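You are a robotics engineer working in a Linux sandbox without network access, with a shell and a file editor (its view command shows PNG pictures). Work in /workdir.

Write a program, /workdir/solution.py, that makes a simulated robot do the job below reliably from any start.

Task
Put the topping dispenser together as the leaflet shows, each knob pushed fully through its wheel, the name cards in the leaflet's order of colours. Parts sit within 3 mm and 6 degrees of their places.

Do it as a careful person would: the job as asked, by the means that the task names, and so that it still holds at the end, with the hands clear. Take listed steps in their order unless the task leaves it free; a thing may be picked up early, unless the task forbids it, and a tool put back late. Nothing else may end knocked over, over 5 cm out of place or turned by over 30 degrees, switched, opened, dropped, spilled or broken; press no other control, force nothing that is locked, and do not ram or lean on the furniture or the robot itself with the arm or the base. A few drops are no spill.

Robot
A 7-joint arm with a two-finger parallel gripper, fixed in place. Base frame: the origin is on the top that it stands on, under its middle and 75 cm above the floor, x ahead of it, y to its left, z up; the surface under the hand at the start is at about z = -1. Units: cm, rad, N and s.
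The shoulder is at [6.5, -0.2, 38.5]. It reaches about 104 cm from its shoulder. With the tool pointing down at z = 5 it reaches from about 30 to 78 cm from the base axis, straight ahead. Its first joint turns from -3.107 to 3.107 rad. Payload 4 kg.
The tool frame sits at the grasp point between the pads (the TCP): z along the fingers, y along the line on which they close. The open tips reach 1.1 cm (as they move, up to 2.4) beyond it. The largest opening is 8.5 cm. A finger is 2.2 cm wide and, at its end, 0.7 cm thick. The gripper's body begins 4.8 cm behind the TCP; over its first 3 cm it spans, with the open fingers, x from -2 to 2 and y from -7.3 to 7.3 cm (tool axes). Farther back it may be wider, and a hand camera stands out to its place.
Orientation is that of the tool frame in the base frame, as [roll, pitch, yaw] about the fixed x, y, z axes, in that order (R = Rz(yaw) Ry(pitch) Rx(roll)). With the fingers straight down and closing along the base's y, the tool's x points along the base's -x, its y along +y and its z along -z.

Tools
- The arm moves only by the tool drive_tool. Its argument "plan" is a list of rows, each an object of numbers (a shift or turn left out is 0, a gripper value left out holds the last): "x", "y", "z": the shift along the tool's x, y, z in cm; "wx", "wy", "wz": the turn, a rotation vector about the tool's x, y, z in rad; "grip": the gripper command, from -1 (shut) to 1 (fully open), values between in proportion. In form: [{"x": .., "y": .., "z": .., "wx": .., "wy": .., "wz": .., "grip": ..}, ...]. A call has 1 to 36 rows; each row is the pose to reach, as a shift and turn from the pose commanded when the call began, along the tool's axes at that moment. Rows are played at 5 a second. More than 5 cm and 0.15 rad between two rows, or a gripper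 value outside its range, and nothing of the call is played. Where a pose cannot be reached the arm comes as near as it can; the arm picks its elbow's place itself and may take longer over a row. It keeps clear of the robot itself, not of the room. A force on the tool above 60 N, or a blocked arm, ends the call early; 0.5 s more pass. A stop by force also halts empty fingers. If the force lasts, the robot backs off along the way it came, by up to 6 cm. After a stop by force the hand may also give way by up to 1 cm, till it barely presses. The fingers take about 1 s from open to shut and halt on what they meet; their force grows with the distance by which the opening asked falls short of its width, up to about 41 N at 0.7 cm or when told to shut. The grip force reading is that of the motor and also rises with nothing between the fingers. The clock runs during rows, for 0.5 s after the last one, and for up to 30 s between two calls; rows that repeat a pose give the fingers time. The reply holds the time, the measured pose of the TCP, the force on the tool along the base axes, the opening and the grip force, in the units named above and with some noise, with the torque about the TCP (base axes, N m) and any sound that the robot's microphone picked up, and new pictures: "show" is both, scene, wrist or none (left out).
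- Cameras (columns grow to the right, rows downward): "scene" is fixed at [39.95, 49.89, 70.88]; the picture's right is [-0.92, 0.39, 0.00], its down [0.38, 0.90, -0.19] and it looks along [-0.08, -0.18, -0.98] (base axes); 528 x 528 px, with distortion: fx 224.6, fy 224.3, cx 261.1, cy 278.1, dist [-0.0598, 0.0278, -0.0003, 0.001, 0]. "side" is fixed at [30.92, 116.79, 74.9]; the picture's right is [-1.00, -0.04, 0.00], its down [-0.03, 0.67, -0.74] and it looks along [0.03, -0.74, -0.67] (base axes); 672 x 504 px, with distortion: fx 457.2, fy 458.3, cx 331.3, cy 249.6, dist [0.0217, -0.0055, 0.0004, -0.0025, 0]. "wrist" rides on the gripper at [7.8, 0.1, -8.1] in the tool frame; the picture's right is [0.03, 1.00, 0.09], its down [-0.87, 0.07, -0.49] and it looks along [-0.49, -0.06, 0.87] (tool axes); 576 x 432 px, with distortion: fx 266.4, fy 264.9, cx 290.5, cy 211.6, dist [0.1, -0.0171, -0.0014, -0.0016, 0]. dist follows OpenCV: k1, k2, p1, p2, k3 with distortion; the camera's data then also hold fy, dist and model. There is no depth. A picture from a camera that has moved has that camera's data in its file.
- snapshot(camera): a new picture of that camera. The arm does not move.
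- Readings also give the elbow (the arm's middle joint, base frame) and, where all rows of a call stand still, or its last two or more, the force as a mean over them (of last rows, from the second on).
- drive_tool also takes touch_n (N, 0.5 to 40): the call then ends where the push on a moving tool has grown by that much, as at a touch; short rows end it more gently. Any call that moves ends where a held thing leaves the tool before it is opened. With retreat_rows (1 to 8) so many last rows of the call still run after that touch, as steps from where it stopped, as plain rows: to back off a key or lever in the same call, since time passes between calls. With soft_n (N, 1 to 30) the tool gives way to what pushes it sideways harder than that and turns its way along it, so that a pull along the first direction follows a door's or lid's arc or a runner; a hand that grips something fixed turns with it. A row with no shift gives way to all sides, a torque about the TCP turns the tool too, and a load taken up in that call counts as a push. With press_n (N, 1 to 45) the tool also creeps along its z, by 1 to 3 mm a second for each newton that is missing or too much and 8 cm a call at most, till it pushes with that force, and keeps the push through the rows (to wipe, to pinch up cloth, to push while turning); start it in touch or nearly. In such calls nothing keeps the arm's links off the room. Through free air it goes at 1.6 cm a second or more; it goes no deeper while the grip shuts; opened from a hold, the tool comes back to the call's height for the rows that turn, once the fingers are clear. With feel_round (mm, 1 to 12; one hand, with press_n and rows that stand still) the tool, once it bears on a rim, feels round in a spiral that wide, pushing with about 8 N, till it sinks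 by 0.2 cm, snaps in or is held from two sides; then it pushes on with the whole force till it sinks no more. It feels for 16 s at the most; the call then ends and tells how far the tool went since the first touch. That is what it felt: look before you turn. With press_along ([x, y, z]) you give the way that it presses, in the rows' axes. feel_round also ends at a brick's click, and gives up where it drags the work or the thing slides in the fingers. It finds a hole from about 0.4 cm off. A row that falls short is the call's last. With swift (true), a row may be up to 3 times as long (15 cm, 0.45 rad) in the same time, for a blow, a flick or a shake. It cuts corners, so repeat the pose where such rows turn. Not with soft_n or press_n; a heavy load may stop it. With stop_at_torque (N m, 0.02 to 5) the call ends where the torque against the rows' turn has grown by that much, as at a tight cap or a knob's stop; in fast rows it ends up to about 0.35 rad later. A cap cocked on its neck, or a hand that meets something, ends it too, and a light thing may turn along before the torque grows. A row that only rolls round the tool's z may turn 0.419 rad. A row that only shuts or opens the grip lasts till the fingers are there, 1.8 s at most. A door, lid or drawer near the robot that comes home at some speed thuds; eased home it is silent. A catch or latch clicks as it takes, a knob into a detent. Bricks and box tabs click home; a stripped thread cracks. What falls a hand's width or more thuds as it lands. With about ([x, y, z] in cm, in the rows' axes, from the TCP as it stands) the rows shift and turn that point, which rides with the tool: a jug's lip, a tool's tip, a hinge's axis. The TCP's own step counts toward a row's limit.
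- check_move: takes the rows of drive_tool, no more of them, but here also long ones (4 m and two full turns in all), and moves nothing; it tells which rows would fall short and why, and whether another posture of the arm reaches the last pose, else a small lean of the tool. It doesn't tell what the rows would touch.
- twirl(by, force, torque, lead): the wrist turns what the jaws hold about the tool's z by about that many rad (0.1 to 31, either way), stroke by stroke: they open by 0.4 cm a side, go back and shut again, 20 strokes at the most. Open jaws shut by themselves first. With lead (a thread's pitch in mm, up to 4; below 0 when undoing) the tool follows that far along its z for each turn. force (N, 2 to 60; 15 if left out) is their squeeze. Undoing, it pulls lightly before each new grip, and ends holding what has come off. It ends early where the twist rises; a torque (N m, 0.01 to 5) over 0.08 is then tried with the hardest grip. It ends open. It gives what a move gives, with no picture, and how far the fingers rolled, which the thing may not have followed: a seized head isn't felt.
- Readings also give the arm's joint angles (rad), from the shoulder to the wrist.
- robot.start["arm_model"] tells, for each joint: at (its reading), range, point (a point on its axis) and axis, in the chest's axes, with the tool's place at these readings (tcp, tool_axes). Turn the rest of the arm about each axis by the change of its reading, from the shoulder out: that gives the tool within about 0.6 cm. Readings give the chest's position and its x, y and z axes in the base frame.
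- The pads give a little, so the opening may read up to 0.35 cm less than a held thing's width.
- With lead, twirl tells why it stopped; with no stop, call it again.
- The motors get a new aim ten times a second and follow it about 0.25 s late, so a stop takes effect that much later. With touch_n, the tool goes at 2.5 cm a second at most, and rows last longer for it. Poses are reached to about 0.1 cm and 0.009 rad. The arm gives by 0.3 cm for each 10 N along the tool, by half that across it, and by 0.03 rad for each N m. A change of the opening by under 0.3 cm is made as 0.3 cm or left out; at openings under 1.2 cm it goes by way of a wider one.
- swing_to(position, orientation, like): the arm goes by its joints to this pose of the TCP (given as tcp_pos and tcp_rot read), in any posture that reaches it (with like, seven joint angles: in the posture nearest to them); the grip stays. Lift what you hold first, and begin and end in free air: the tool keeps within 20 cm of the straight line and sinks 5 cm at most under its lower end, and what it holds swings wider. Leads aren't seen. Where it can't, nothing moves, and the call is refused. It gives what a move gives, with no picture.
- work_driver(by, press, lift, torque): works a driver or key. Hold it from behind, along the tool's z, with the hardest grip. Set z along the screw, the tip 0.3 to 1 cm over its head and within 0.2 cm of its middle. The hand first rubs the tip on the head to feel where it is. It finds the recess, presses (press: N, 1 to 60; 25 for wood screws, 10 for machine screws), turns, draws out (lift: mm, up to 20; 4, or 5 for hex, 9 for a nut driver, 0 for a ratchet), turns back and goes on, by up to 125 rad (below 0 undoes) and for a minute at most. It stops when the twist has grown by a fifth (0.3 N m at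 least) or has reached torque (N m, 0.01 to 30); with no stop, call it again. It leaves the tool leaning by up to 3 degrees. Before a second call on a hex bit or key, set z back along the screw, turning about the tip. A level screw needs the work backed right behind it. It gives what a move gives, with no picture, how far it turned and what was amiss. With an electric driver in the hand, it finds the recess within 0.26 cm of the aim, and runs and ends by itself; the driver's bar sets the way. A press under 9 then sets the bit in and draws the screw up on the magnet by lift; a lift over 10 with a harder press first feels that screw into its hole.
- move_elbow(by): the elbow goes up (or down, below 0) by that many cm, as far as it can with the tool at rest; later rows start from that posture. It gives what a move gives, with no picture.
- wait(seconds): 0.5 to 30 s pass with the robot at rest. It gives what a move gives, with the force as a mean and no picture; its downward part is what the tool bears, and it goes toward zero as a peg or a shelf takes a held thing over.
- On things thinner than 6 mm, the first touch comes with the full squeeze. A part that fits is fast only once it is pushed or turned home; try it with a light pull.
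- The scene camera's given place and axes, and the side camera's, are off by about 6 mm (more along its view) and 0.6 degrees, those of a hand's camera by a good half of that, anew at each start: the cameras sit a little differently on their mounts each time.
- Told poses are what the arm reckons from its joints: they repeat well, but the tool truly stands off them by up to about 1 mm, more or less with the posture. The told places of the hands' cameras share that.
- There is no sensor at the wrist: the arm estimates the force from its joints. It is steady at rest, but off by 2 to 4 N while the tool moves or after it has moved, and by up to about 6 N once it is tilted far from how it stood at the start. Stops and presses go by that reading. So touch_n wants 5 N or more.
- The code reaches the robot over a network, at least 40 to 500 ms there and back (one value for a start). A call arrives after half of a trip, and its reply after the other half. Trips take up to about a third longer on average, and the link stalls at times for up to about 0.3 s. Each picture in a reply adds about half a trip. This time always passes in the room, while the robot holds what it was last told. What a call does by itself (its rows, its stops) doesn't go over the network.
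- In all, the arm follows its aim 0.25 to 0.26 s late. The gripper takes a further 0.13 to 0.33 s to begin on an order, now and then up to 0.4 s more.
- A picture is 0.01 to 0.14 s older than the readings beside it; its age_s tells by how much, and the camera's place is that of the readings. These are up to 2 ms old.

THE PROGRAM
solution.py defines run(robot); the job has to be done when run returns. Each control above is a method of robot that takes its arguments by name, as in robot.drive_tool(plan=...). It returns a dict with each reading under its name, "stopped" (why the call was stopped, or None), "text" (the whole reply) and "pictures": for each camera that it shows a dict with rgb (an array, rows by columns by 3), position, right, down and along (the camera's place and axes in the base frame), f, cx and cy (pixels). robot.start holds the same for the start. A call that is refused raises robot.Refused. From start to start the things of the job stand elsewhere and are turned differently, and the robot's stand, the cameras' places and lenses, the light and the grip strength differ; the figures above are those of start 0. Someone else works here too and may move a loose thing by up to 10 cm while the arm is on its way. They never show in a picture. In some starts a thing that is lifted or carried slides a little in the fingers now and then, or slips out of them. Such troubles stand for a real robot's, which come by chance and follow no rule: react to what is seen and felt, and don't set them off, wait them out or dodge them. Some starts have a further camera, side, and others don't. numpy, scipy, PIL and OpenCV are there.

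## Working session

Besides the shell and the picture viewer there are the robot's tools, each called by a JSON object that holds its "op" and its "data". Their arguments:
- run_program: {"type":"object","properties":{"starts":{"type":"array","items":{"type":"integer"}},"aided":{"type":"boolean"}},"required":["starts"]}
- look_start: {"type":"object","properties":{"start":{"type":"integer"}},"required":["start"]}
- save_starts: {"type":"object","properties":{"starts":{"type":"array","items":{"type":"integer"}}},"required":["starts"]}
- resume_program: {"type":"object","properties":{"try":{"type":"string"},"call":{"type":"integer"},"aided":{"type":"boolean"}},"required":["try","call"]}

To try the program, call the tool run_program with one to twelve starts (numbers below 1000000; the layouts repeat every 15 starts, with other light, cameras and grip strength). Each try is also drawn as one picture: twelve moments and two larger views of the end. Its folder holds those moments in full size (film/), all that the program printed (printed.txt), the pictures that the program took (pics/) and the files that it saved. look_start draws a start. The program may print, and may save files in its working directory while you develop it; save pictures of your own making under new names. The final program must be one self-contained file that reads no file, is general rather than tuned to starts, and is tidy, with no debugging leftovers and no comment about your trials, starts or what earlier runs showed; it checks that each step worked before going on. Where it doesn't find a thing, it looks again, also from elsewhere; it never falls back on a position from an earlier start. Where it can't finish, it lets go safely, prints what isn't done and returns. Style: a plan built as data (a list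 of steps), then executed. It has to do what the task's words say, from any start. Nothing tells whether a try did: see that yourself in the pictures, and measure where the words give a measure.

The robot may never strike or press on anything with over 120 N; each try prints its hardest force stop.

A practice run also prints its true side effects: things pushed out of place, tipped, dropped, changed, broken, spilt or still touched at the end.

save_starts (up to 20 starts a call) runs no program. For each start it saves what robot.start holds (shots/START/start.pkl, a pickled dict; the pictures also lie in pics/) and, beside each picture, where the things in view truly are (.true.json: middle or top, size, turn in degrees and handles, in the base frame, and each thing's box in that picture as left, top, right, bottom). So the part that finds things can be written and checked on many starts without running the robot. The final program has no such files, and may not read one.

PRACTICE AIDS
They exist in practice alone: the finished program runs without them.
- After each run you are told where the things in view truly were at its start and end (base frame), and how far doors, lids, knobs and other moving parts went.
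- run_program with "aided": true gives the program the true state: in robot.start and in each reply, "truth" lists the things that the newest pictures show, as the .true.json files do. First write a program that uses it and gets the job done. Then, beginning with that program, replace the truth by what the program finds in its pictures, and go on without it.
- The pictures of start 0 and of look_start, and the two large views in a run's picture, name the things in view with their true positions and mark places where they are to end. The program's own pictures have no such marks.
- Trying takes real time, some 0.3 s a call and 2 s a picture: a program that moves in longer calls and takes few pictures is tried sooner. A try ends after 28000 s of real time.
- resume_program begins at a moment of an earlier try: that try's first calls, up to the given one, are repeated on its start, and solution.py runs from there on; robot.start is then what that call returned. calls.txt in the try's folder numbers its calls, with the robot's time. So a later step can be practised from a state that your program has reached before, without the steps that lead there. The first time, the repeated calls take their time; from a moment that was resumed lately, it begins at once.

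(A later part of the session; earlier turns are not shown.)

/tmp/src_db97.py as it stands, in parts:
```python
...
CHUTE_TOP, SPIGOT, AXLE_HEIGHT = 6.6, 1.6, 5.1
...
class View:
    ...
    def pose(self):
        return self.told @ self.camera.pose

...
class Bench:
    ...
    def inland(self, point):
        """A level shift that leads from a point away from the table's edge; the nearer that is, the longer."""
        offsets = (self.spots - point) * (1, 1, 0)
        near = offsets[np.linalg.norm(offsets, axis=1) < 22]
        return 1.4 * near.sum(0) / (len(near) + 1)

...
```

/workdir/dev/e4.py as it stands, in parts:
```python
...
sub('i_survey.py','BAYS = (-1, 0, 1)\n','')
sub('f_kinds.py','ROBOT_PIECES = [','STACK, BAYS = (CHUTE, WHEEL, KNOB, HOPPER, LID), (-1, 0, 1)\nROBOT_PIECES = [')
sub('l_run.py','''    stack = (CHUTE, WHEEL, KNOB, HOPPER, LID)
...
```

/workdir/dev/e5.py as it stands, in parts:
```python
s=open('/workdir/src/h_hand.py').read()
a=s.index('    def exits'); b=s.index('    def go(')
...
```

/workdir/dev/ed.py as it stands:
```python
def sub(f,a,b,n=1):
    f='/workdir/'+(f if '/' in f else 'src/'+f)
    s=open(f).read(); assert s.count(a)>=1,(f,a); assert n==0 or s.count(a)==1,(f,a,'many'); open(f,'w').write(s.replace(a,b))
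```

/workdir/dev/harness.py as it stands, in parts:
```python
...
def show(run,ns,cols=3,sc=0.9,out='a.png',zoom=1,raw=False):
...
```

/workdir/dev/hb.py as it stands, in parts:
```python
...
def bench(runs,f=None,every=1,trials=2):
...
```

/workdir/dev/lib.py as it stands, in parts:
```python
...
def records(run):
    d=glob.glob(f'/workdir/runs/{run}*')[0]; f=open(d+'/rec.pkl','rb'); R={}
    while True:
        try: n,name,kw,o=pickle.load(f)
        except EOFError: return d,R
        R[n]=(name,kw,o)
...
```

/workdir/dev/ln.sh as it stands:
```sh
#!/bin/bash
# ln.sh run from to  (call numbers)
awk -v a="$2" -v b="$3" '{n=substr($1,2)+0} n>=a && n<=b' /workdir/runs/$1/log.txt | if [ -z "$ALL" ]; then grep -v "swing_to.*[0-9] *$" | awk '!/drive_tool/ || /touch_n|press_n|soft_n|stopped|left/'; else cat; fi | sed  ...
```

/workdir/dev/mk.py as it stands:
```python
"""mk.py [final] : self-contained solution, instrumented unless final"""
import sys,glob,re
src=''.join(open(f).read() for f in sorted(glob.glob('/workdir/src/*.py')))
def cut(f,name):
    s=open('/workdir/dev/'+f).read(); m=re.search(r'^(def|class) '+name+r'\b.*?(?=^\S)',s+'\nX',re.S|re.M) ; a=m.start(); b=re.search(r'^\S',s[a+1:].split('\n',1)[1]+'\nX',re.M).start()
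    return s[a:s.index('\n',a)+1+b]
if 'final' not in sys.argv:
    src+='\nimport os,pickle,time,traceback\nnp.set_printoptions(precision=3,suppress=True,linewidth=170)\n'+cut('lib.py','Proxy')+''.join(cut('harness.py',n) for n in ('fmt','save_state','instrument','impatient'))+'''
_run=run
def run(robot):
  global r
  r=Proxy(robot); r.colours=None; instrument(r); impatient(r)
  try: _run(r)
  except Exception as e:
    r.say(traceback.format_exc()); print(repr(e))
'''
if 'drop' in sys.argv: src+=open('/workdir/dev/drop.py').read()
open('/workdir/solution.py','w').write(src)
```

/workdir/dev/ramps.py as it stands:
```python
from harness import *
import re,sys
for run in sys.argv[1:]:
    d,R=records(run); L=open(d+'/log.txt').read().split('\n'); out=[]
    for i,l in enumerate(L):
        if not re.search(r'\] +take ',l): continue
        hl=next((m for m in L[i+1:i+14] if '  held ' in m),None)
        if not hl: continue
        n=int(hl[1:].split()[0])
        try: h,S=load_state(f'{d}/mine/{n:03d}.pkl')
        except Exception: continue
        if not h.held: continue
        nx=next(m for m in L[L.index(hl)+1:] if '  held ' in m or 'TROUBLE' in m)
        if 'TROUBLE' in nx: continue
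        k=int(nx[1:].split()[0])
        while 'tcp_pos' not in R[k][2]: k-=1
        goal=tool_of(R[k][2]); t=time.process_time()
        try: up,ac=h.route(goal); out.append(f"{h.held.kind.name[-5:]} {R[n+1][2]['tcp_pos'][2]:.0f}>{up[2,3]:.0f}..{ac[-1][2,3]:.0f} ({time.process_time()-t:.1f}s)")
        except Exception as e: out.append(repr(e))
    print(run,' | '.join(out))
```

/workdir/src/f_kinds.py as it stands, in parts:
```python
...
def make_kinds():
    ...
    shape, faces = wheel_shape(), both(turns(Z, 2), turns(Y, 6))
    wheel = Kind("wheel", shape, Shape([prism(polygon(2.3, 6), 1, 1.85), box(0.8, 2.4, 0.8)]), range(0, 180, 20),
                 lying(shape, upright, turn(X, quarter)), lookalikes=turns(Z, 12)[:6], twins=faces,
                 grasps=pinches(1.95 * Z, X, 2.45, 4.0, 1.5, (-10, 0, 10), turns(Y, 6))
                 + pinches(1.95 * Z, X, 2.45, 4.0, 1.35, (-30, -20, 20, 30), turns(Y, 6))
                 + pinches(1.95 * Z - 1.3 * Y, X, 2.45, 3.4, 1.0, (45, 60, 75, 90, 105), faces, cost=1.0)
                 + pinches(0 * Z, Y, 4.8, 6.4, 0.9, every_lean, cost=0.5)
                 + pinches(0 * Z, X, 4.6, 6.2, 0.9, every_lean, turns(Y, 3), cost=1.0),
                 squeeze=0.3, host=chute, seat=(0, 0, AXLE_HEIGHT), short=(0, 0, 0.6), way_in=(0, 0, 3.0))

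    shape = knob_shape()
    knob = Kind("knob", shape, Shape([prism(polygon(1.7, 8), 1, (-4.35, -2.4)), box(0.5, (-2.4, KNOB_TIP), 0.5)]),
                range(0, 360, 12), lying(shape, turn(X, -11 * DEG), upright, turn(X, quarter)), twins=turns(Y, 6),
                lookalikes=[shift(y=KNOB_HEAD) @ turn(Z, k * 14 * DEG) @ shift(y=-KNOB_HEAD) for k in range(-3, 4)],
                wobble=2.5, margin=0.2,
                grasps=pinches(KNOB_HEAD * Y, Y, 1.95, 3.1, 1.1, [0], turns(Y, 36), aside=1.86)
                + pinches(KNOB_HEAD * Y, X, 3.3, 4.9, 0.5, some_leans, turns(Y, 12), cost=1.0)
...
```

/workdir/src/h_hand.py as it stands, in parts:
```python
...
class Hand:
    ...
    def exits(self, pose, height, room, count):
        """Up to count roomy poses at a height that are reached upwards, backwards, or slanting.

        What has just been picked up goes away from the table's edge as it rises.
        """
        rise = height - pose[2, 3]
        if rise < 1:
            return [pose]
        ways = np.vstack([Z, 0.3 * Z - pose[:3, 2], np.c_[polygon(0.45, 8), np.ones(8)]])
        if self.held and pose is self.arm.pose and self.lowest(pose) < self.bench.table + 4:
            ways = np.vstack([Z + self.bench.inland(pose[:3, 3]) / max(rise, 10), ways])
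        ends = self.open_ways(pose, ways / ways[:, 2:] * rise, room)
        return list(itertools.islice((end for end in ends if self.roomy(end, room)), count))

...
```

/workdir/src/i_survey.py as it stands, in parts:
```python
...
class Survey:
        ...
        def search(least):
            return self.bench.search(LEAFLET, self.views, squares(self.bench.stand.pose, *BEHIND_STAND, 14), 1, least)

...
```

```bash
cd /workdir/dev; python slips.py 060; ALL=1 W=170 ./ln.sh 060_start94 190 201; echo; ALL=1 ./ln.sh 060_start83 176 183; grep -m1 "accept" ../runs/060_start83/log.txt; echo; ALL=1 ./ln.sh 060_start104 217 223; grep -m1 "accept" ../runs/060_start104/log.txt; echo;  ALL=1 ./ln.sh 060_start102 160 172; echo; ALL=1 ./ln.sh 060_start107 312 318
```

```text
060_101 648 orange  t33 63 -2 3 : 63 -2 6 -> 63 -3 13 dr 2:/2 3.0s F 21 | 64 -4 1 | 0.27
060_106 220 knob t15 45 49 4 : 45 49 4 -> 45 50 6 dr 5:/5 1.7s F 28 | 41 52 2 | 1.
060_94 200 wheel t29 55 63 5 : 55 63 7 -> 50 63 13 dr 2:/2 4.2s F 9 | None | None
060_98 554 hopper t0 41 -19 11 : 41 -19 13 -> 39 -10 27 dr 4:/4 3.2s F 35 | 49 -20 4 | 0.
[191 swing_to 0 [32.83 28.75 21.12] F [-2.5, 0.1, 0.8] w 3.18 0 
[192 stand 0.85 0.03 -0.02 -0.01 / 0 0 -0.0
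[192 host 0.9 0.01 0.01 0 / 0 0 0.2
[192 measure wheel (middle) 0.7 0.03 -0.08 -0.03 / -0.1 -3.2 0.0
[192 STEP 7 wheel (right) 15:25:01
[192 take wheel [55.4 63.5 1.8] tilt 29 w 2.45
[193 2 [32.81 28.77 21.09] F [-2.6, 0.0, 0.7] w 3.99 0 
[194 swing_to 0 [51.54 63.11 10.66] F [-0.6, -2.2, 1.3] w 3.99 0 
[195 settle wheel 0.91 0.03 0.04 0 / 0 0 -0.2
[196 3 t9 [54.99 63.39 4.62] F [-1.8, -3.7, 2.4] w 3.99 0 
[197 2 [55. 63.37 4.57] F [-1.5, -4.1, 1.5] w 2.52 8.2 
[198 5 [54.99 63.41 7.11] F [-0.5, -2.7, 0.0] w 2.52 8.6 
[199 held 0.68 0.04 -0.01 0.02 / 0.1 -0.3 0.0
[199 lay_down [49.8 16. 1.7]
[200 2 [49.95 63.26 12.98] F [-2.0, -1.9, -0.4] w 2.03 0 stopped in row 2: the held thing left the tool; the commanded pose is now the measured one
[200 TROUBLE in go it slipped out of the fingers
[201 2 [49.81 63.3 13.06] F [-2.2, -2.5, -0.5] w 3.25 0.2 
[201 look_again [50. 63.3 13. ]

[176 stand 0.82 0 0.01 0 / 0 0 -0.0
[176 host 0.85 0 -0.01 0 / 0 0 0.1
[176 measure wheel (left) 0.72 0.07 0.01 -0.02 / -0.2 5.8 0.3
[176 STEP 6 wheel (middle) 15:24:45
[176 take wheel [51.4 60.4 1.9] tilt 10 w 2.45
[177 2 [33.17 23.68 21.63] F [1.7, -1.0, -0.5] w 4.01 0.1 
[178 swing_to 0 [50.04 60.44 11.69] F [1.7, -2.4, -0.1] w 4.01 0.1 
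[179 settle wheel 0.89 -0.01 0.07 -0.01 / -0.1 0.1 0.4
[180 3 t9 [51.33 60.4 4.65] F [1.7, 0.0, 1.4] w 4.01 0 
[181 2 [51.33 60.41 4.69] F [1.7, -0.3, 1.3] w 2.11 0 
[182 2 [51.31 60.43 4.78] F [2.1, -0.7, 0.3] w 4.01 0 
[183 5 [50.06 60.51 11.68] F [3.2, 0.1, 0.0] w 4.01 0.1 
[183 TROUBLE in grip the fingers didn't close on it
[183 look_again [50.1 60.5 11.7]
[192 478s]  accept wheel [54.7 51.1  1.9] up [-0.01  0.    1.  ]

[217 2 [30.16 18.36 21.69] F [-0.3, -2.7, -0.5] w 4.03 0 
[218 swing_to 0 [47.05 58.45 11.68] F [-1.1, -1.0, -0.6] w 3.99 0.1 
[219 settle wheel 0.85 -0.05 -0.02 0 / -0.1 0 -0.3
[220 3 t9 [47.02 58.37 4.6 ] F [-0.2, 0.0, -1.2] w 3.99 0 
[221 2 [47. 58.38 4.71] F [-0.4, -0.2, -0.9] w 2.13 0 
[222 2 [47. 58.38 4.71] F [-0.5, -0.3, -0.9] w 3.99 0 
[223 5 [47.01 58.38 11.68] F [-0.3, -0.6, 0.0] w 3.99 0.2 
[223 TROUBLE in grip the fingers didn't close on it
[223 look_again [47. 58.4 11.7]
[233 547s]  accept wheel [46.5 49.9  1.8] up [ 0.86  0.   -0.5 ]

[160 2 [44.84 1.59 18.87] F [0.7, 0.6, -1.0] w 4.0 0.1 
[161 swing_to 0 [58.24 39. 11.08] F [0.1, -0.4, -1.2] w 4.0 0.1 
[162 settle wheel 0.79 0 -0.04 -0.01 / -0.1 0.2 -0.6
[163 3 t9 [56.44 40.55 4.59] F [0.9, 0.8, -0.1] w 4.0 0.2 
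[164 2 [56.46 40.54 4.57] F [0.7, 0.3, 0.0] w 2.52 12.2 
[165 5 [56.43 40.55 7.06] F [0.4, -0.6, -0.9] w 2.52 12.1 
[166 held 0.62 0.05 0 -0.01 / -0.2 -0.5 0.2
[167 4 [61.02 38.77 22. ] F [-0.3, -0.1, 0.2] w 2.52 11.7 
[168 36 [37.37 9.84 21.46] F [0.5, 0.5, -0.5] w 2.52 11.4 
[169 16 [27.51 -2.16 21.16] F [1.1, 1.2, -0.3] w 2.52 11.7 
[170 swing_to 0 [27.53 -2.15 21.15] F [0.9, 1.2, -0.4] w 2.52 11.4 
[171 TROUBLE in see_held it can't be made out between the fingers
[171 lay_down [55.6 -8.2 1.6]
[172 24 [55.7 -8.42 22. ] F [0.9, 0.5, -0.4] w 2.52 11.4 

[312 swing_to 0 [51.83 -6.97 12.47] F [-0.1, -2.5, -4.1] w 3.12 0 
[313 swing_to 0 [69.72 23.48 10.59] F [0.0, -1.8, -2.0] w 3.12 0 
[314 settle knob 0.85 -0.02 0.29 0 / -0.4 0.2 -1.5
[315 3 t9 [68.58 22.71 3.74] F [-0.7, -0.1, -0.4] w 3.12 0.2 
[316 2 [68.57 22.72 3.73] F [-0.7, 0.0, -0.4] w 0.99 0 
[317 2 [68.54 22.71 3.83] F [0.5, -1.0, -1.5] w 3.12 0 
[318 5 [69.39 23.64 10.72] F [0.4, 0.4, -0.7] w 3.12 0 
[318 TROUBLE in grip the fingers didn't close on it
[318 look_again [69.4 23.6 10.7]
```

```bash
cd /workdir/dev; python - <<'E'
from harness import *
import re
d,R=records('060_start94')
for k in range(198,204): print(k,R[k][0],R[k][2].get('time'),re.findall(r'heard.*',R[k][2]['text']))
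show('060_start94',[195,199,203,('060_start102',166),('060_start102',171),('060_start102',175)],3,0.7,raw=True)
E
ALL=1 ./ln.sh 060_start102 172 180
```

```text
198 drive_tool 484.6 []
199 snapshot None []
200 drive_tool 487.0 []
201 drive_tool 489.1 ['heard: thud, thud']
202 drive_tool 490.4 []
203 swing_to 492.9 []
[172 24 [55.7 -8.42 22. ] F [0.9, 0.5, -0.4] w 2.52 11.4 
[173 swing_to 0 [55.71 -8.43 22.03] F [0.7, 0.3, 0.0] w 2.52 11.7 
[174 2 [55.75 -8.41 18.12] F [0.8, -0.3, 0.9] w 2.52 11.6 
[175 5 t15 [55.71 -8.42 7.48] F [0.4, -0.4, -1.3] w 2.52 11.5 
[176 TROUBLE in see_held it can't be made out between the fingers
[177 11 t8 [55.78 -8.39 4.6 ] F [-0.2, 1.2, 2.4] w 2.52 11.8 
[178 2 [55.78 -8.42 4.49] F [1.0, 0.7, -0.4] w 3.2 0 
[179 5 [ 57.19 -10.23 11.14] F [0.4, -0.2, -0.5] w 3.2 0.2 
[179 look_again [27.5 -2.2 21.2]
[180 2 [ 57.18 -10.17 18.05] F [0.5, -0.1, -1.3] w 3.2 0.1 Traceback (most recent call last):
  File "<stdin>", line 5, in <module>
  File "/workdir/dev/harness.py", line 98, in show
    h,v=scene_at(r,n); P=h.bench.parts+[h.held]*bool(h.held)
        ~~~~~~~~^^^^^
  File "/workdir/dev/harness.py", line 89, in scene_at
    d,R=records(run); h,S=load_state(f'{d}/mine/{n:03d}.pkl'); p=picture(d,R,n)
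                          ~~~~~~~~~~^^^^^^^^^^^^^^^^^^^^^^^^^
  File "/workdir/dev/harness.py", line 12, in load_state
    S=pickle.load(open(f,'rb')); B=Bench(); B.parts=[Part(KINDS[n],p) for n,p,_,_ in S['parts']]; B.table=S['table']; B.spots=S.get('spots',[]); B.foreign=S.get('foreign',B.foreign)
                  ~~~~^^^^^^^^
FileNotFoundError: [Errno 2] No such file or directory: '/workdir/runs/060_start94/mine/203.pkl'
```

```bash
cd /workdir/dev; python - <<'E'
from harness import *
show('060_start94',[195,199,204,('060_start102',166),('060_start102',171),('060_start102',176)],3,0.7,raw=True); print('ok')
E
```

```text
ok
```

View /workdir/v/a.png

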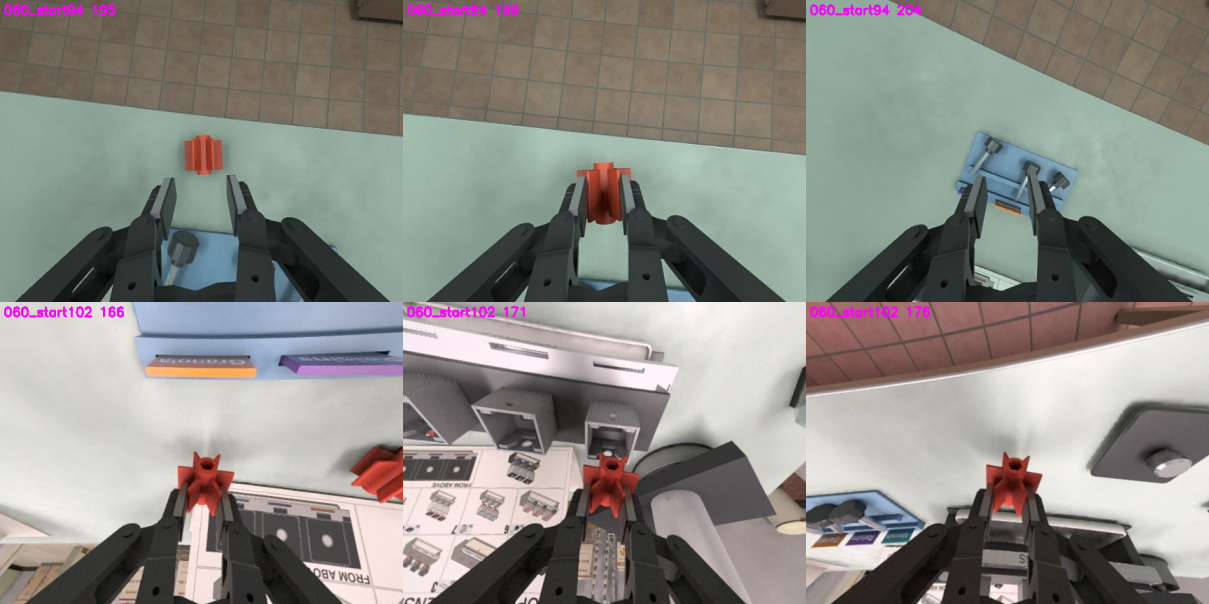

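```bash
cd /workdir/dev; python - <<'E'
import glob,re,collections
import numpy as np
for pat in ('05[0-6]','060'):
    D=collections.defaultdict(list)
    for f in sorted(glob.glob(f'/workdir/runs/{pat}_start*/log.txt')):
        take=None
        for l in open(f):
            m=re.search(r'\] +take (.*?) \[',l)
            if m: take=m.group(1).split()[-1]; D[take].append(0)
            m=re.search(r'\] +held (\S+) (\S+) (\S+) (\S+) /',l)
            if m and take: D[take][-1]=max(D[take][-1],np.linalg.norm(list(map(float,m.groups()[1:]))))
            if "can't be made out between" in l and take: D[take][-1]=9
    for k in ('chute','wheel','lid','card'):
        v=np.array(D[k]); print(pat,k,len(v),np.sort(v[v>0.25]).round(2))
from ed import sub
sub('h_hand.py','''            ways = np.vstack([Z + self.bench.inland(pose[:3, 3]) / max(rise, 10), ways])
''','''            ways = np.vstack([Z + np.outer((1.8, 1.4, 1), self.bench.inland(pose[:3, 3])) / max(rise, 10), ways])
''')
E
sed -i 's|{R\[n+1\]\[2\]\[.tcp_pos.\]\[2\]:.0f}>{up\[2,3\]:.0f}..{ac\[-1\]\[2,3\]:.0f} ({time.process_time()-t:.1f}s)|{f3(h.arm.pose[:3,3])}: {f3(tool_of(R[n+1][2])[:3,3])} > {f3(up[:3,3])}|; s|^import re,sys|import re,sys\nf3=lambda p:" ".join(str(round(x)) for x in p)|' ramps.py; python ramps.py 060_start94 060_start98 060_start102 060_start105
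```

```text
05[0-6] chute 125 [0.26 0.33 0.35 0.41 0.41 0.57 0.61 0.61 0.62 0.65 1.52 1.65 1.96 9.  ]
05[0-6] wheel 131 []
05[0-6] lid 127 [0.26 0.47]
05[0-6] card 126 [0.25 0.26 0.27 0.27 0.3  0.3  0.31 0.35 0.36 0.36 0.41 0.41 0.42 0.43
 0.44 0.44]
060 chute 32 [0.27 0.46]
060 wheel 37 [1.61 9.  ]
060 lid 29 [0.85]
060 card 28 [0.29]
060_start94 tcher 52 15 5: 46 23 8 > 52 15 5 | chute 27 67 7: 31 64 18 > 33 63 18 | chute 25 46 7: 25 46 18 > 25 46 18 | chute 56 52 7: 50 53 13 > 38 53 18 | wheel 52 46 7: 45 47 22 > 39 47 22 | wheel 21 57 7: 31 56 22 > 39 56 22
060_start98 tcher 55 27 5: 55 27 13 > 55 27 13 | chute 16 47 8: 16 47 18 > 16 47 18 | chute 19 57 8: 24 58 18 > 29 59 18 | chute 50 49 8: 46 49 13 > 44 49 13 | wheel 17 67 7: 20 69 22 > 22 69 22 | wheel 51 61 7: 42 60 22 > 35 60 22 | wheel 50 71 5: 47 71 8 > 38 69 13 | wheel 48 35 7: 41 34 22 > 36 34 22 | knob 43 48 6: 40 48 13 > 38 48 13 | knob 41 55 6: 42 55 8 > 42 55 8 | knob 43 62 6: 42 62 8 > 43 62 8 | opper 54 -13 13: 54 -13 27 > 54 -13 27 | opper 22 -21 13: 28 -10 27 > 33 -2 27 | opper 45 -16 8: 43 -12 13 > 41 -9 13 | opper 39 -17 7: 39 -13 13 > 38 -9 13 | lid 50 2 6: 43 2 32 > 37 1 32 | lid 39 -3 6: 38 -3 32 > 38 -3 32 | lid 22 -3 6: 27 -4 32 > 32 -4 27 |  card 32 65 7: 32 65 13 > 32 65 13 |  card 32 57 7: 32 57 13 > 33 57 13 |  card 34 50 7: 33 50 8 > 33 50 8
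060_start102 tcher 59 -13 5: 57 -11 8 > 56 -10 8 | lid 13 -13 6: 18 -13 6 > 18 -13 6 | chute 52 33 7: 58 31 18 > 63 29 18 | chute 70 11 7: 62 15 18 > 57 18 18 | chute 75 18 7: 67 23 18 > 61 26 18 | wheel 56 -9 7: 49 -5 22 > 45 -2 22 | wheel 46 26 7: 52 21 22 > 58 17 22 | wheel 81 28 5: 75 32 13 > 70 34 13 | wheel 47 26 7: 53 22 22 > 58 18 22 | knob 63 18 6: 61 19 18 > 59 21 18 | knob 65 22 6: 63 23 13 > 62 24 13 | knob 71 28 6: 69 29 13 > 67 30 13 | opper 35 -48 13: 30 -35 27 > 30 -35 27 | opper 16 -39 13: 23 -31 27 > 28 -24 27 | opper 12 -28 13: 16 -24 27 > 19 -20 27 | lid 46 -19 6: 41 -16 27 > 38 -13 32 | lid 29 -27 6: 28 -26 27 > 28 -26 27 | lid 39 -34 6: 33 -29 27 > 28 -26 27 |  card 63 37 6: 65 36 18 > 65 36 13 |  card 59 30 6: 59 30 8 > 59 30 8 |  card 56 23 6: 57 22 13 > 58 21 13
060_start105 lid 48 13 6: 42 11 18 > 42 11 18 | tcher 46 37 4: 47 32 8 > 46 37 4 | chute 8 60 7: 15 64 18 > 20 67 18 | chute 11 48 7: 20 51 18 > 27 53 18 | chute 10 73 7: 11 71 13 > 12 71 13 | wheel 39 63 6: 31 62 22 > 24 60 22 | wheel 38 70 7: 29 69 18 > 22 67 18 | wheel 37 80 5: 29 78 13 > 22 76 13 | wheel 13 51 6: 20 53 18 > 26 55 18 | knob 29 65 5: 27 65 18 > 24 65 18 | knob 30 57 5: 28 56 18 > 26 56 18 | knob 28 72 5: 26 71 13 > 24 70 13 | opper 46 -8 12: 42 0 27 > 38 6 27 | opper 60 -3 12: 46 1 27 > 35 4 27 | opper 31 -15 12: 30 -9 18 > 31 -4 18 | lid 37 3 6: 37 3 32 > 37 4 32 | lid 16 87 5: 17 80 27 > 18 74 32 |  card 23 56 6: 24 56 13 > 24 56 13 |  card 19 63 6: 20 63 8 > 20 63 8 |  card 17 70 6: 17 70 8 > 17 70 8
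```

```bash
cd /workdir/dev; python - <<'E'
from ed import sub
sub('f_kinds.py','''squeeze=0.3, host=chute, seat=(0, 0, AXLE_HEIGHT), short''','''host=chute, seat=(0, 0, AXLE_HEIGHT), short''')
E
python mk.py; python firstmove.py | tail -1; awk 'length>120' ../src/*.py; rm -rf /tmp/src_bak20; cp -r ../src /tmp/src_bak20
```

```text
bad 0
```

{"op": "run_program", "data": {"starts": [108,109,110,111,112,113,114,115,116,117]}}

```text
start 108: the program ran to its end; ended at 2161 s after 795 calls; force stops 0; side effects: none; picture: runs/061_start108/film.png
truly, at the start (base frame, cm): topping dispenser stand middle [28.1, 13.4, 4.3], turned 88.0 degrees; crumb catcher middle [49.3, 15.3, 0.8], turned 98.0 degrees; granola name card middle [31.6, 46.4, 2.1], turned -88.0 degrees; wheel chute middle [26.1, 38.5, 3.3], turned 99.0 degrees; portion wheel middle [51.5, 39.2, 2.0], turned 81.0 degrees; dispenser knob middle [39.4, 46.2, 2.2], turned 101.0 degrees; topping hopper middle [53.3, -22.7, 5.7], turned 75.0 degrees; hopper lid middle [49.5, -7.4, 1.6], turned 76.0 degrees; raisins name card middle [31.0, 61.6, 2.1], turned -88.0 degrees; wheel chute middle [20.8, 49.4, 3.3], turned 65.0 degrees; portion wheel middle [19.3, 62.3, 2.0], turned 96.0 degrees; dispenser knob middle [37.5, 52.0, 2.2], turned 87.0 degrees; topping hopper middle [35.5, -21.6, 5.7], turned 96.0 degrees; hopper lid middle [37.2, -10.5, 1.6], turned 90.0 degrees; almonds name card middle [31.3, 54.0, 2.1], turned -88.0 degrees; wheel chute middle [51.5, 46.5, 3.3], turned 73.0 degrees
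truly, at the end (base frame, cm): topping dispenser stand middle [27.8, 13.4, 4.3], turned 88.0 degrees; crumb catcher middle [29.0, 13.5, 1.4], turned 88.0 degrees; granola name card middle [32.6, 2.8, 8.3], turned -92.0 degrees; wheel chute middle [26.1, 3.1, 10.3], turned 88.0 degrees; portion wheel middle [26.1, 3.1, 12.1], turned 89.0 degrees; dispenser knob middle [27.6, 3.1, 12.0], turned 89.0 degrees; topping hopper middle [26.4, 13.5, 18.7], turned 89.0 degrees; hopper lid middle [26.4, 13.5, 25.3], turned 89.0 degrees; raisins name card middle [33.0, 13.2, 8.3], turned 88.0 degrees; wheel chute middle [26.5, 13.5, 10.3], turned 89.0 degrees; portion wheel middle [26.5, 13.5, 12.1], turned 89.0 degrees; dispenser knob middle [28.1, 13.4, 12.0], turned 90.0 degrees; topping hopper middle [26.8, 24.0, 18.7], turned 89.0 degrees; hopper lid middle [26.9, 24.1, 25.3], turned 88.0 degrees; almonds name card middle [33.3, 23.7, 8.3], turned -92.0 degrees; wheel chute middle [26.9, 24.0, 10.3], turned 89.0 degrees

start 109: the program ran to its end; ended at 1779 s after 752 calls; force stops 0; side effects: none; picture: runs/061_start109/film.png
truly, at the start (base frame, cm): topping dispenser stand middle [26.3, 23.4, 3.9], turned 89.0 degrees; crumb catcher middle [47.1, 16.3, 0.4], turned 82.0 degrees; granola name card middle [33.6, 58.0, 1.7], turned 88.0 degrees; wheel chute middle [25.2, 45.9, 2.9], turned 72.0 degrees; portion wheel middle [51.7, 46.0, 1.7], turned 84.0 degrees; dispenser knob middle [39.8, 51.4, 1.9], turned 61.0 degrees; topping hopper middle [48.6, -21.2, 5.4], turned 93.0 degrees; hopper lid middle [50.5, -7.2, 1.3], turned 76.0 degrees; raisins name card middle [33.9, 65.6, 1.7], turned 88.0 degrees; wheel chute middle [56.2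, 52.7, 2.9], turned 78.0 degrees; portion wheel middle [20.9, 56.6, 1.7], turned 68.0 degrees; dispenser knob middle [39.7, 56.6, 1.9], turned 85.0 degrees; topping hopper middle [38.0, -16.6, 5.4], turned 79.0 degrees; hopper lid middle [38.6, -4.2, 1.3], turned 75.0 degrees; almonds name card middle [33.4, 50.4, 1.7], turned -92.0 degrees; wheel chute middle [26.9, 66.5, 2.9], turned 83.0 degrees
truly, at the end (base frame, cm): topping dispenser stand middle [26.1, 23.4, 3.9], turned 89.0 degrees; crumb catcher middle [27.3, 23.3, 1.0], turned 89.0 degrees; granola name card middle [30.9, 12.8, 7.9], turned -91.0 degrees; wheel chute middle [24.7, 23.5, 9.9], turned 89.0 degrees; portion wheel middle [24.5, 13.0, 11.8], turned 90.0 degrees; dispenser knob middle [26.3, 23.4, 11.7], turned 89.0 degrees; topping hopper middle [24.9, 33.9, 18.3], turned 90.0 degrees; hopper lid middle [24.9, 33.8, 24.9], turned 90.0 degrees; raisins name card middle [31.2, 23.3, 7.9], turned -91.0 degrees; wheel chute middle [25.0, 33.9, 9.9], turned 89.0 degrees; portion wheel middle [24.8, 23.4, 11.8], turned 101.0 degrees; dispenser knob middle [25.9, 13.0, 11.7], turned 89.0 degrees; topping hopper middle [24.7, 23.4, 18.3], turned 89.0 degrees; hopper lid middle [24.7, 23.4, 24.9], turned 89.0 degrees; almonds name card middle [31.4, 33.8, 7.9], turned -91.0 degrees; wheel chute middle [24.5, 13.0, 9.9], turned 89.0 degrees

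start 110: the program ran to its end; ended at 1745 s after 774 calls; force stops 0; side effects: none; picture: runs/061_start110/film.png
truly, at the start (base frame, cm): topping dispenser stand middle [30.9, -1.0, 3.6], turned 49.0 degrees; crumb catcher middle [47.5, -15.8, 0.1], turned 27.0 degrees; granola name card middle [55.0, 13.4, 1.4], turned -133.0 degrees; wheel chute middle [46.6, 15.7, 2.6], turned 61.0 degrees; portion wheel middle [51.3, 22.8, 1.3], turned 40.0 degrees; dispenser knob middle [60.1, 9.8, 1.5], turned 59.0 degrees; topping hopper middle [19.3, -46.3, 5.0], turned 45.0 degrees; hopper lid middle [29.6, -36.3, 0.9], turned 40.0 degrees; raisins name card middle [60.2, 18.9, 1.4], turned -133.0 degrees; wheel chute middle [63.6, -2.4, 2.6], turned 13.0 degrees; portion wheel middle [72.5, -1.1, 1.3], turned 23.0 degrees; dispenser knob middle [65.1, 14.3, 1.5], turned 47.0 degrees; topping hopper middle [10.6, -36.7, 5.0], turned 62.0 degrees; hopper lid middle [23.2, -26.2, 0.9], turned 35.0 degrees; almonds name card middle [65.5, 24.4, 1.4], turned -133.0 degrees; wheel chute middle [81.3, 8.0, 2.6], turned 48.0 degrees
truly, at the end (base frame, cm): topping dispenser stand middle [30.7, -0.8, 3.6], turned 48.0 degrees; crumb catcher middle [31.5, -1.8, 0.7], turned 48.0 degrees; granola name card middle [27.6, -12.1, 7.6], turned -132.0 degrees; wheel chute middle [29.8, 0.1, 9.6], turned 48.0 degrees; portion wheel middle [22.6, -7.8, 11.4], turned 50.0 degrees; dispenser knob middle [23.7, -8.8, 11.3], turned 48.0 degrees; topping hopper middle [36.7, 7.9, 18.0], turned 49.0 degrees; hopper lid middle [36.7, 7.9, 24.6], turned 49.0 degrees; raisins name card middle [34.5, -4.2, 7.6], turned -132.0 degrees; wheel chute middle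 [22.8, -7.8, 9.6], turned 49.0 degrees; portion wheel middle [36.8, 7.9, 11.3], turned 50.0 degrees; dispenser knob middle [30.9, -0.8, 11.3], turned 49.0 degrees; topping hopper middle [29.9, 0.1, 18.0], turned 48.0 degrees; hopper lid middle [30.0, 0.1, 24.6], turned 48.0 degrees; almonds name card middle [41.5, 3.6, 7.6], turned 48.0 degrees; wheel chute middle [36.7, 7.9, 9.6], turned 49.0 degrees

start 111: the program ran to its end; ended at 1911 s after 762 calls; force stops 0; side effects: none; picture: runs/061_start111/film.png
truly, at the start (base frame, cm): topping dispenser stand middle [38.2, 5.9, 4.2], turned 72.0 degrees; crumb catcher middle [50.8, -8.2, 0.7], turned 54.0 degrees; granola name card middle [62.2, 36.3, 2.0], turned -115.0 degrees; wheel chute middle [49.8, 27.9, 3.2], turned 45.0 degrees; portion wheel middle [72.3, 12.4, 1.9], turned 99.0 degrees; dispenser knob middle [62.8, 21.0, 2.1], turned 40.0 degrees; topping hopper middle [36.1, -42.0, 5.6], turned 37.0 degrees; hopper lid middle [41.6, -29.1, 1.5], turned 60.0 degrees; raisins name card middle [55.9, 22.5, 2.0], turned -115.0 degrees; wheel chute middle [53.4, 36.3, 3.2], turned 54.0 degrees; portion wheel middle [77.8, 17.3, 1.9], turned 50.0 degrees; dispenser knob middle [65.7, 25.8, 2.1], turned 75.0 degrees; topping hopper middle [21.5, -36.5, 5.6], turned 55.0 degrees; hopper lid middle [27.4, -23.4, 1.5], turned 69.0 degrees; almonds name card middle [59.0, 29.4, 2.0], turned -115.0 degrees; wheel chute middle [58.6, 44.1, 3.2], turned 31.0 degrees
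truly, at the end (base frame, cm): topping dispenser stand middle [38.0, 6.0, 4.2], turned 72.0 degrees; crumb catcher middle [39.1, 5.5, 1.3], turned 72.0 degrees; granola name card middle [39.8, -5.5, 8.2], turned 73.0 degrees; wheel chute middle [36.8, 6.5, 10.2], turned 72.0 degrees; portion wheel middle [33.6, -3.5, 12.0], turned 72.0 degrees; dispenser knob middle [41.4, 16.1, 12.0], turned 74.0 degrees; topping hopper middle [33.5, -3.6, 18.6], turned 72.0 degrees; hopper lid middle [36.6, 6.4, 25.2], turned 72.0 degrees; raisins name card middle [42.9, 4.4, 8.2], turned -108.0 degrees; wheel chute middle [33.6, -3.6, 10.2], turned 72.0 degrees; portion wheel middle [36.7, 6.5, 11.9], turned 73.0 degrees; dispenser knob middle [35.1, -4.0, 11.9], turned 72.0 degrees; topping hopper middle [40.0, 16.6, 18.6], turned 72.0 degrees; hopper lid middle [40.0, 16.6, 25.2], turned 72.0 degrees; almonds name card middle [46.1, 14.5, 8.2], turned 73.0 degrees; wheel chute middle [40.0, 16.5, 10.2], turned 72.0 degrees

start 112: the program ran to its end; ended at 1910 s after 744 calls; force stops 0; side effects: none; picture: runs/061_start112/film.png
truly, at the start (base frame, cm): topping dispenser stand middle [32.8, 15.6, 3.5], turned 81.0 degrees; crumb catcher middle [49.2, 14.8, 0.0], turned 91.0 degrees; granola name card middle [31.9, 54.5, 1.3], turned -84.0 degrees; wheel chute middle [51.6, 49.6, 2.5], turned 91.0 degrees; portion wheel middle [25.1, 59.7, 1.2], turned 93.0 degrees; dispenser knob middle [39.6, 39.0, 1.4], turned 106.0 degrees; topping hopper middle [48.6, -24.5, 4.9], turned 62.0 degrees; hopper lid middle [48.9, -7.0, 0.8], turned 98.0 degrees; raisins name card middle [33.5, 39.3, 1.3], turned -83.0 degrees; wheel chute middle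 [25.1, 47.9, 2.5], turned 95.0 degrees; portion wheel middle [26.7, 40.4, 1.2], turned 91.0 degrees; dispenser knob middle [39.3, 47.6, 1.4], turned 96.0 degrees; topping hopper middle [35.4, -22.5, 4.9], turned 87.0 degrees; hopper lid middle [36.2, -8.2, 0.8], turned 93.0 degrees; almonds name card middle [32.7, 46.9, 1.3], turned -84.0 degrees; wheel chute middle [51.6, 40.6, 2.5], turned 79.0 degrees
truly, at the end (base frame, cm): topping dispenser stand middle [32.6, 15.6, 3.5], turned 81.0 degrees; crumb catcher middle [33.8, 15.5, 0.6], turned 81.0 degrees; granola name card middle [36.1, 4.5, 7.5], turned 81.0 degrees; wheel chute middle [31.3, 15.9, 9.5], turned 81.0 degrees; portion wheel middle [31.3, 16.0, 11.3], turned 82.0 degrees; dispenser knob middle [32.8, 15.7, 11.3], turned 83.0 degrees; topping hopper middle [31.3, 16.0, 17.9], turned 81.0 degrees; hopper lid middle [31.3, 16.1, 24.5], turned 81.0 degrees; raisins name card middle [37.7, 14.8, 7.5], turned -99.0 degrees; wheel chute middle [32.9, 26.3, 9.5], turned 81.0 degrees; portion wheel middle [29.6, 5.5, 11.3], turned 82.0 degrees; dispenser knob middle [31.0, 5.3, 11.3], turned 81.0 degrees; topping hopper middle [32.8, 26.4, 17.9], turned 81.0 degrees; hopper lid middle [32.8, 26.4, 24.5], turned 81.0 degrees; almonds name card middle [39.3, 25.3, 7.5], turned -99.0 degrees; wheel chute middle [29.6, 5.4, 9.5], turned 81.0 degrees

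start 113: the program ran to its end; ended at 1896 s after 759 calls; force stops 0; side effects: none; picture: runs/061_start113/film.png
truly, at the start (base frame, cm): topping dispenser stand middle [25.6, 26.0, 4.2], turned 114.0 degrees; crumb catcher middle [44.6, 28.8, 0.7], turned 100.0 degrees; granola name card middle [32.7, 64.7, 2.0], turned -89.0 degrees; wheel chute middle [16.2, 47.1, 3.2], turned 108.0 degrees; portion wheel middle [16.6, 67.1, 1.9], turned 78.0 degrees; dispenser knob middle [39.7, 49.7, 2.1], turned 91.0 degrees; topping hopper middle [50.6, -16.0, 5.6], turned 130.0 degrees; hopper lid middle [49.9, 2.3, 1.5], turned 111.0 degrees; raisins name card middle [32.9, 57.1, 2.0], turned -89.0 degrees; wheel chute middle [18.8, 56.7, 3.2], turned 121.0 degrees; portion wheel middle [51.4, 60.5, 1.9], turned 91.0 degrees; dispenser knob middle [38.9, 57.7, 2.1], turned 69.0 degrees; topping hopper middle [37.4, -18.0, 5.6], turned 74.0 degrees; hopper lid middle [39.0, -3.0, 1.5], turned 77.0 degrees; almonds name card middle [33.0, 49.5, 2.0], turned 91.0 degrees; wheel chute middle [50.4, 49.4, 3.2], turned 96.0 degrees
truly, at the end (base frame, cm): topping dispenser stand middle [25.4, 25.9, 4.2], turned 114.0 degrees; crumb catcher middle [26.5, 26.4, 1.3], turned 114.0 degrees; granola name card middle [34.3, 18.3, 8.2], turned 114.0 degrees; wheel chute middle [28.3, 15.8, 10.2], turned 114.0 degrees; portion wheel middle [28.4, 15.8, 12.1], turned 113.0 degrees; dispenser knob middle [29.8, 16.4, 12.0], turned 113.0 degrees; topping hopper middle [20.0, 35.1, 18.6], turned 113.0 degrees; hopper lid middle [20.0, 35.1, 25.2], turned 113.0 degrees; raisins name card middle [30.1, 28.0, 8.2], turned 114.0 degrees; wheel chute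 middle [24.1, 25.5, 10.2], turned 114.0 degrees; portion wheel middle [24.1, 25.5, 12.0], turned 115.0 degrees; dispenser knob middle [25.5, 26.1, 11.9], turned 115.0 degrees; topping hopper middle [24.0, 25.5, 18.6], turned 114.0 degrees; hopper lid middle [24.0, 25.5, 25.2], turned 113.0 degrees; almonds name card middle [25.9, 37.6, 8.2], turned 114.0 degrees; wheel chute middle [20.0, 35.1, 10.2], turned 114.0 degrees

start 114: the program ran to its end; ended at 1868 s after 792 calls; force stops 0; side effects: none; picture: runs/061_start114/film.png
truly, at the start (base frame, cm): topping dispenser stand middle [24.9, 18.4, 3.8], turned 79.0 degrees; crumb catcher middle [45.4, 23.7, 0.3], turned 95.0 degrees; granola name card middle [22.5, 61.5, 1.6], turned 113.0 degrees; wheel chute middle [46.1, 43.3, 2.8], turned 97.0 degrees; portion wheel middle [20.1, 45.9, 1.5], turned 107.0 degrees; dispenser knob middle [34.2, 48.8, 1.7], turned 80.0 degrees; topping hopper middle [56.3, -14.8, 5.2], turned 97.0 degrees; hopper lid middle [51.3, 3.0, 1.1], turned 101.0 degrees; raisins name card middle [25.5, 54.5, 1.6], turned -66.0 degrees; wheel chute middle [9.9, 43.5, 2.8], turned 119.0 degrees; portion wheel middle [43.0, 55.3, 1.5], turned 85.0 degrees; dispenser knob middle [32.3, 57.0, 1.7], turned 111.0 degrees; topping hopper middle [42.1, -18.6, 5.2], turned 85.0 degrees; hopper lid middle [39.6, -0.5, 1.1], turned 121.0 degrees; almonds name card middle [28.5, 47.5, 1.6], turned 113.0 degrees; wheel chute middle [44.2, 64.3, 2.8], turned 68.0 degrees
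truly, at the end (base frame, cm): topping dispenser stand middle [24.8, 18.4, 3.8], turned 79.0 degrees; crumb catcher middle [25.9, 18.1, 0.9], turned 79.0 degrees; granola name card middle [27.8, 7.1, 7.8], turned -101.0 degrees; wheel chute middle [23.4, 18.6, 9.8], turned 79.0 degrees; portion wheel middle [25.4, 29.0, 11.5], turned 79.0 degrees; dispenser knob middle [22.9, 8.2, 11.6], turned 80.0 degrees; topping hopper middle [23.4, 18.5, 18.2], turned 79.0 degrees; hopper lid middle [23.4, 18.5, 24.8], turned 79.0 degrees; raisins name card middle [29.8, 17.4, 7.8], turned 79.0 degrees; wheel chute middle [21.4, 8.4, 9.8], turned 79.0 degrees; portion wheel middle [23.5, 18.6, 11.7], turned 89.0 degrees; dispenser knob middle [25.0, 18.3, 11.6], turned 80.0 degrees; topping hopper middle [25.5, 28.9, 18.2], turned 79.0 degrees; hopper lid middle [25.5, 28.8, 24.8], turned 79.0 degrees; almonds name card middle [31.8, 27.7, 7.8], turned 79.0 degrees; wheel chute middle [25.5, 28.9, 9.8], turned 79.0 degrees
[147] chute (right): the fingers didn't close on it

start 115: the program ran to its end; ended at 1900 s after 768 calls; force stops 0; side effects: none; picture: runs/061_start115/film.png
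truly, at the start (base frame, cm): topping dispenser stand middle [37.4, -6.7, 3.7], turned 56.0 degrees; crumb catcher middle [44.4, -25.1, 0.2], turned 39.0 degrees; granola name card middle [70.4, 9.6, 1.5], turned -150.0 degrees; wheel chute middle [64.5, -15.1, 2.7], turned 31.0 degrees; portion wheel middle [53.6, 9.7, 1.4], turned 13.0 degrees; dispenser knob middle [67.7, 1.1, 1.6], turned 39.0 degrees; topping hopper middle [19.7, -49.5, 5.1], turned 54.0 degrees; hopper lid middle [27.7, -40.9, 1.0], turned 31.0 degrees; raisins name card middle [77.0, 13.4, 1.5], turned -150.0 degrees; wheel chute middle [57.3, 19.1, 2.7], turned 48.0 degrees; portion wheel middle [74.0, -13.0, 1.4], turned 30.0 degrees; dispenser knob middle [73.8, 3.8, 1.6], turned 30.0 degrees; topping hopper middle [10.0, -40.4, 5.1], turned 24.0 degrees; hopper lid middle [18.6, -31.5, 1.0], turned 49.0 degrees; almonds name card middle [63.8, 5.8, 1.5], turned -150.0 degrees; wheel chute middle [72.9, 22.9, 2.7], turned 33.0 degrees
truly, at the end (base frame, cm): topping dispenser stand middle [37.3, -6.6, 3.7], turned 56.0 degrees; crumb catcher middle [38.2, -7.4, 0.8], turned 56.0 degrees; granola name card middle [35.5, -18.2, 7.7], turned 56.0 degrees; wheel chute middle [36.2, -5.8, 9.7], turned 56.0 degrees; portion wheel middle [36.2, -5.8, 11.5], turned 57.0 degrees; dispenser knob middle [31.5, -15.4, 11.5], turned 55.0 degrees; topping hopper middle [42.1, 3.0, 18.1], turned 56.0 degrees; hopper lid middle [36.2, -5.8, 24.7], turned 57.0 degrees; raisins name card middle [41.5, -9.5, 7.7], turned 56.0 degrees; wheel chute middle [30.3, -14.5, 9.7], turned 56.0 degrees; portion wheel middle [30.2, -14.5, 11.5], turned 55.0 degrees; dispenser knob middle [37.5, -6.6, 11.4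], turned 57.0 degrees; topping hopper middle [36.2, -5.7, 18.1], turned 56.0 degrees; hopper lid middle [42.1, 3.0, 24.7], turned 55.0 degrees; almonds name card middle [47.4, -0.9, 7.7], turned -125.0 degrees; wheel chute middle [42.1, 2.9, 9.7], turned 56.0 degrees
[85] chute (left): it isn't where it was
[156] chute (right): it slipped out of the fingers

start 116: the program ran to its end; ended at 1865 s after 747 calls; force stops 0; side effects: none; picture: runs/061_start116/film.png
truly, at the start (base frame, cm): topping dispenser stand middle [29.0, -21.9, 3.5], turned 27.0 degrees; crumb catcher middle [37.2, -35.9, 0.0], turned 25.0 degrees; granola name card middle [62.2, -1.6, 1.3], turned -143.0 degrees; wheel chute middle [43.3, 2.0, 2.5], turned 35.0 degrees; portion wheel middle [78.5, -15.8, 1.2], turned 34.0 degrees; dispenser knob middle [54.0, -14.9, 1.4], turned -12.0 degrees; topping hopper middle [6.2, -56.2, 4.9], turned 22.0 degrees; hopper lid middle [16.1, -49.6, 0.8], turned 38.0 degrees; raisins name card middle [50.0, -10.7, 1.3], turned -143.0 degrees; wheel chute middle [53.8, 0.8, 2.5], turned 6.0 degrees; portion wheel middle [63.1, -22.3, 1.2], turned 45.0 degrees; dispenser knob middle [60.1, -11.4, 1.4], turned -31.0 degrees; topping hopper middle [0.0, -43.8, 4.9], turned 21.0 degrees; hopper lid middle [10.9, -39.1, 0.8], turned 27.0 degrees; almonds name card middle [56.1, -6.1, 1.3], turned -143.0 degrees; wheel chute middle [69.9, -19.7, 2.5], turned 24.0 degrees
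truly, at the end (base frame, cm): topping dispenser stand middle [29.0, -21.8, 3.5], turned 27.0 degrees; crumb catcher middle [29.5, -22.9, 0.6], turned 27.0 degrees; granola name card middle [22.0, -31.2, 7.5], turned -153.0 degrees; wheel chute middle [28.4, -20.6, 9.5], turned 27.0 degrees; portion wheel middle [37.7, -15.8, 11.3], turned 27.0 degrees; dispenser knob middle [38.4, -17.1, 11.2], turned 27.0 degrees; topping hopper middle [37.8, -15.8, 17.9], turned 27.0 degrees; hopper lid middle [19.0, -25.3, 24.5], turned 27.0 degrees; raisins name card middle [31.3, -26.3, 7.5], turned -152.0 degrees; wheel chute middle [37.8, -15.8, 9.5], turned 27.0 degrees; portion wheel middle [19.0, -25.4, 11.3], turned 27.0 degrees; dispenser knob middle [29.0, -22.0, 11.3], turned 27.0 degrees; topping hopper middle [28.4, -20.6, 17.9], turned 27.0 degrees; hopper lid middle [37.8, -15.9, 24.5], turned 27.0 degrees; almonds name card middle [40.6, -21.6, 7.5], turned -153.0 degrees; wheel chute middle [19.1, -25.4, 9.5], turned 28.0 degrees
[149] wheel (left): the fingers didn't close on it

start 117: the program ran to its end; ended at 2019 s after 811 calls; force stops 0; side effects: none; picture: runs/061_start117/film.png
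truly, at the start (base frame, cm): topping dispenser stand middle [36.2, 3.7, 3.8], turned 40.0 degrees; crumb catcher middle [55.0, -9.5, 0.3], turned 55.0 degrees; granola name card middle [63.4, 36.0, 1.6], turned -124.0 degrees; wheel chute middle [74.6, 17.9, 2.8], turned 69.0 degrees; portion wheel middle [56.2, 40.6, 1.6], turned 50.0 degrees; dispenser knob middle [61.2, 20.5, 1.8], turned 56.0 degrees; topping hopper middle [31.1, -45.9, 5.3], turned 62.0 degrees; hopper lid middle [39.2, -33.6, 1.2], turned 49.0 degrees; raisins name card middle [59.2, 29.7, 1.6], turned 55.0 degrees; wheel chute middle [52.0, 33.2, 2.8], turned 47.0 degrees; portion wheel middle [82.0, 28.8, 1.6], turned 36.0 degrees; dispenser knob middle [64.8, 26.1, 1.8], turned 26.0 degrees; topping hopper middle [17.4, -35.4, 5.3], turned 73.0 degrees; hopper lid middle [28.7, -27.0, 1.2], turned 42.0 degrees; almonds name card middle [55.0, 23.4, 1.6], turned 56.0 degrees; wheel chute middle [69.9, 11.0, 2.8], turned 61.0 degrees
truly, at the end (base frame, cm): topping dispenser stand middle [36.0, 4.0, 3.8], turned 41.0 degrees; crumb catcher middle [36.8, 3.1, 0.9], turned 41.0 degrees; granola name card middle [31.4, -6.8, 7.8], turned 41.0 degrees; wheel chute middle [43.1, 11.7, 9.8], turned 41.0 degrees; portion wheel middle [27.2, -1.8, 11.7], turned 50.0 degrees; dispenser knob middle [36.1, 3.9, 11.6], turned 42.0 degrees; topping hopper middle [43.1, 11.7, 18.2], turned 41.0 degrees; hopper lid middle [27.2, -1.8, 24.8], turned 40.0 degrees; raisins name card middle [39.4, 0.1, 7.8], turned -139.0 degrees; wheel chute middle [27.2, -1.8, 9.8], turned 40.0 degrees; portion wheel middle [43.1, 11.7, 11.7], turned -145.0 degrees; dispenser knob middle [44.1, 10.6, 11.7], turned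 47.0 degrees; topping hopper middle [35.0, 5.0, 18.2], turned 41.0 degrees; hopper lid middle [35.0, 5.0, 24.8], turned 41.0 degrees; almonds name card middle [47.4, 7.0, 7.8], turned 41.0 degrees; wheel chute middle [35.1, 5.0, 9.8], turned 41.0 degrees
[693] orange card (left): it isn't where it was
```

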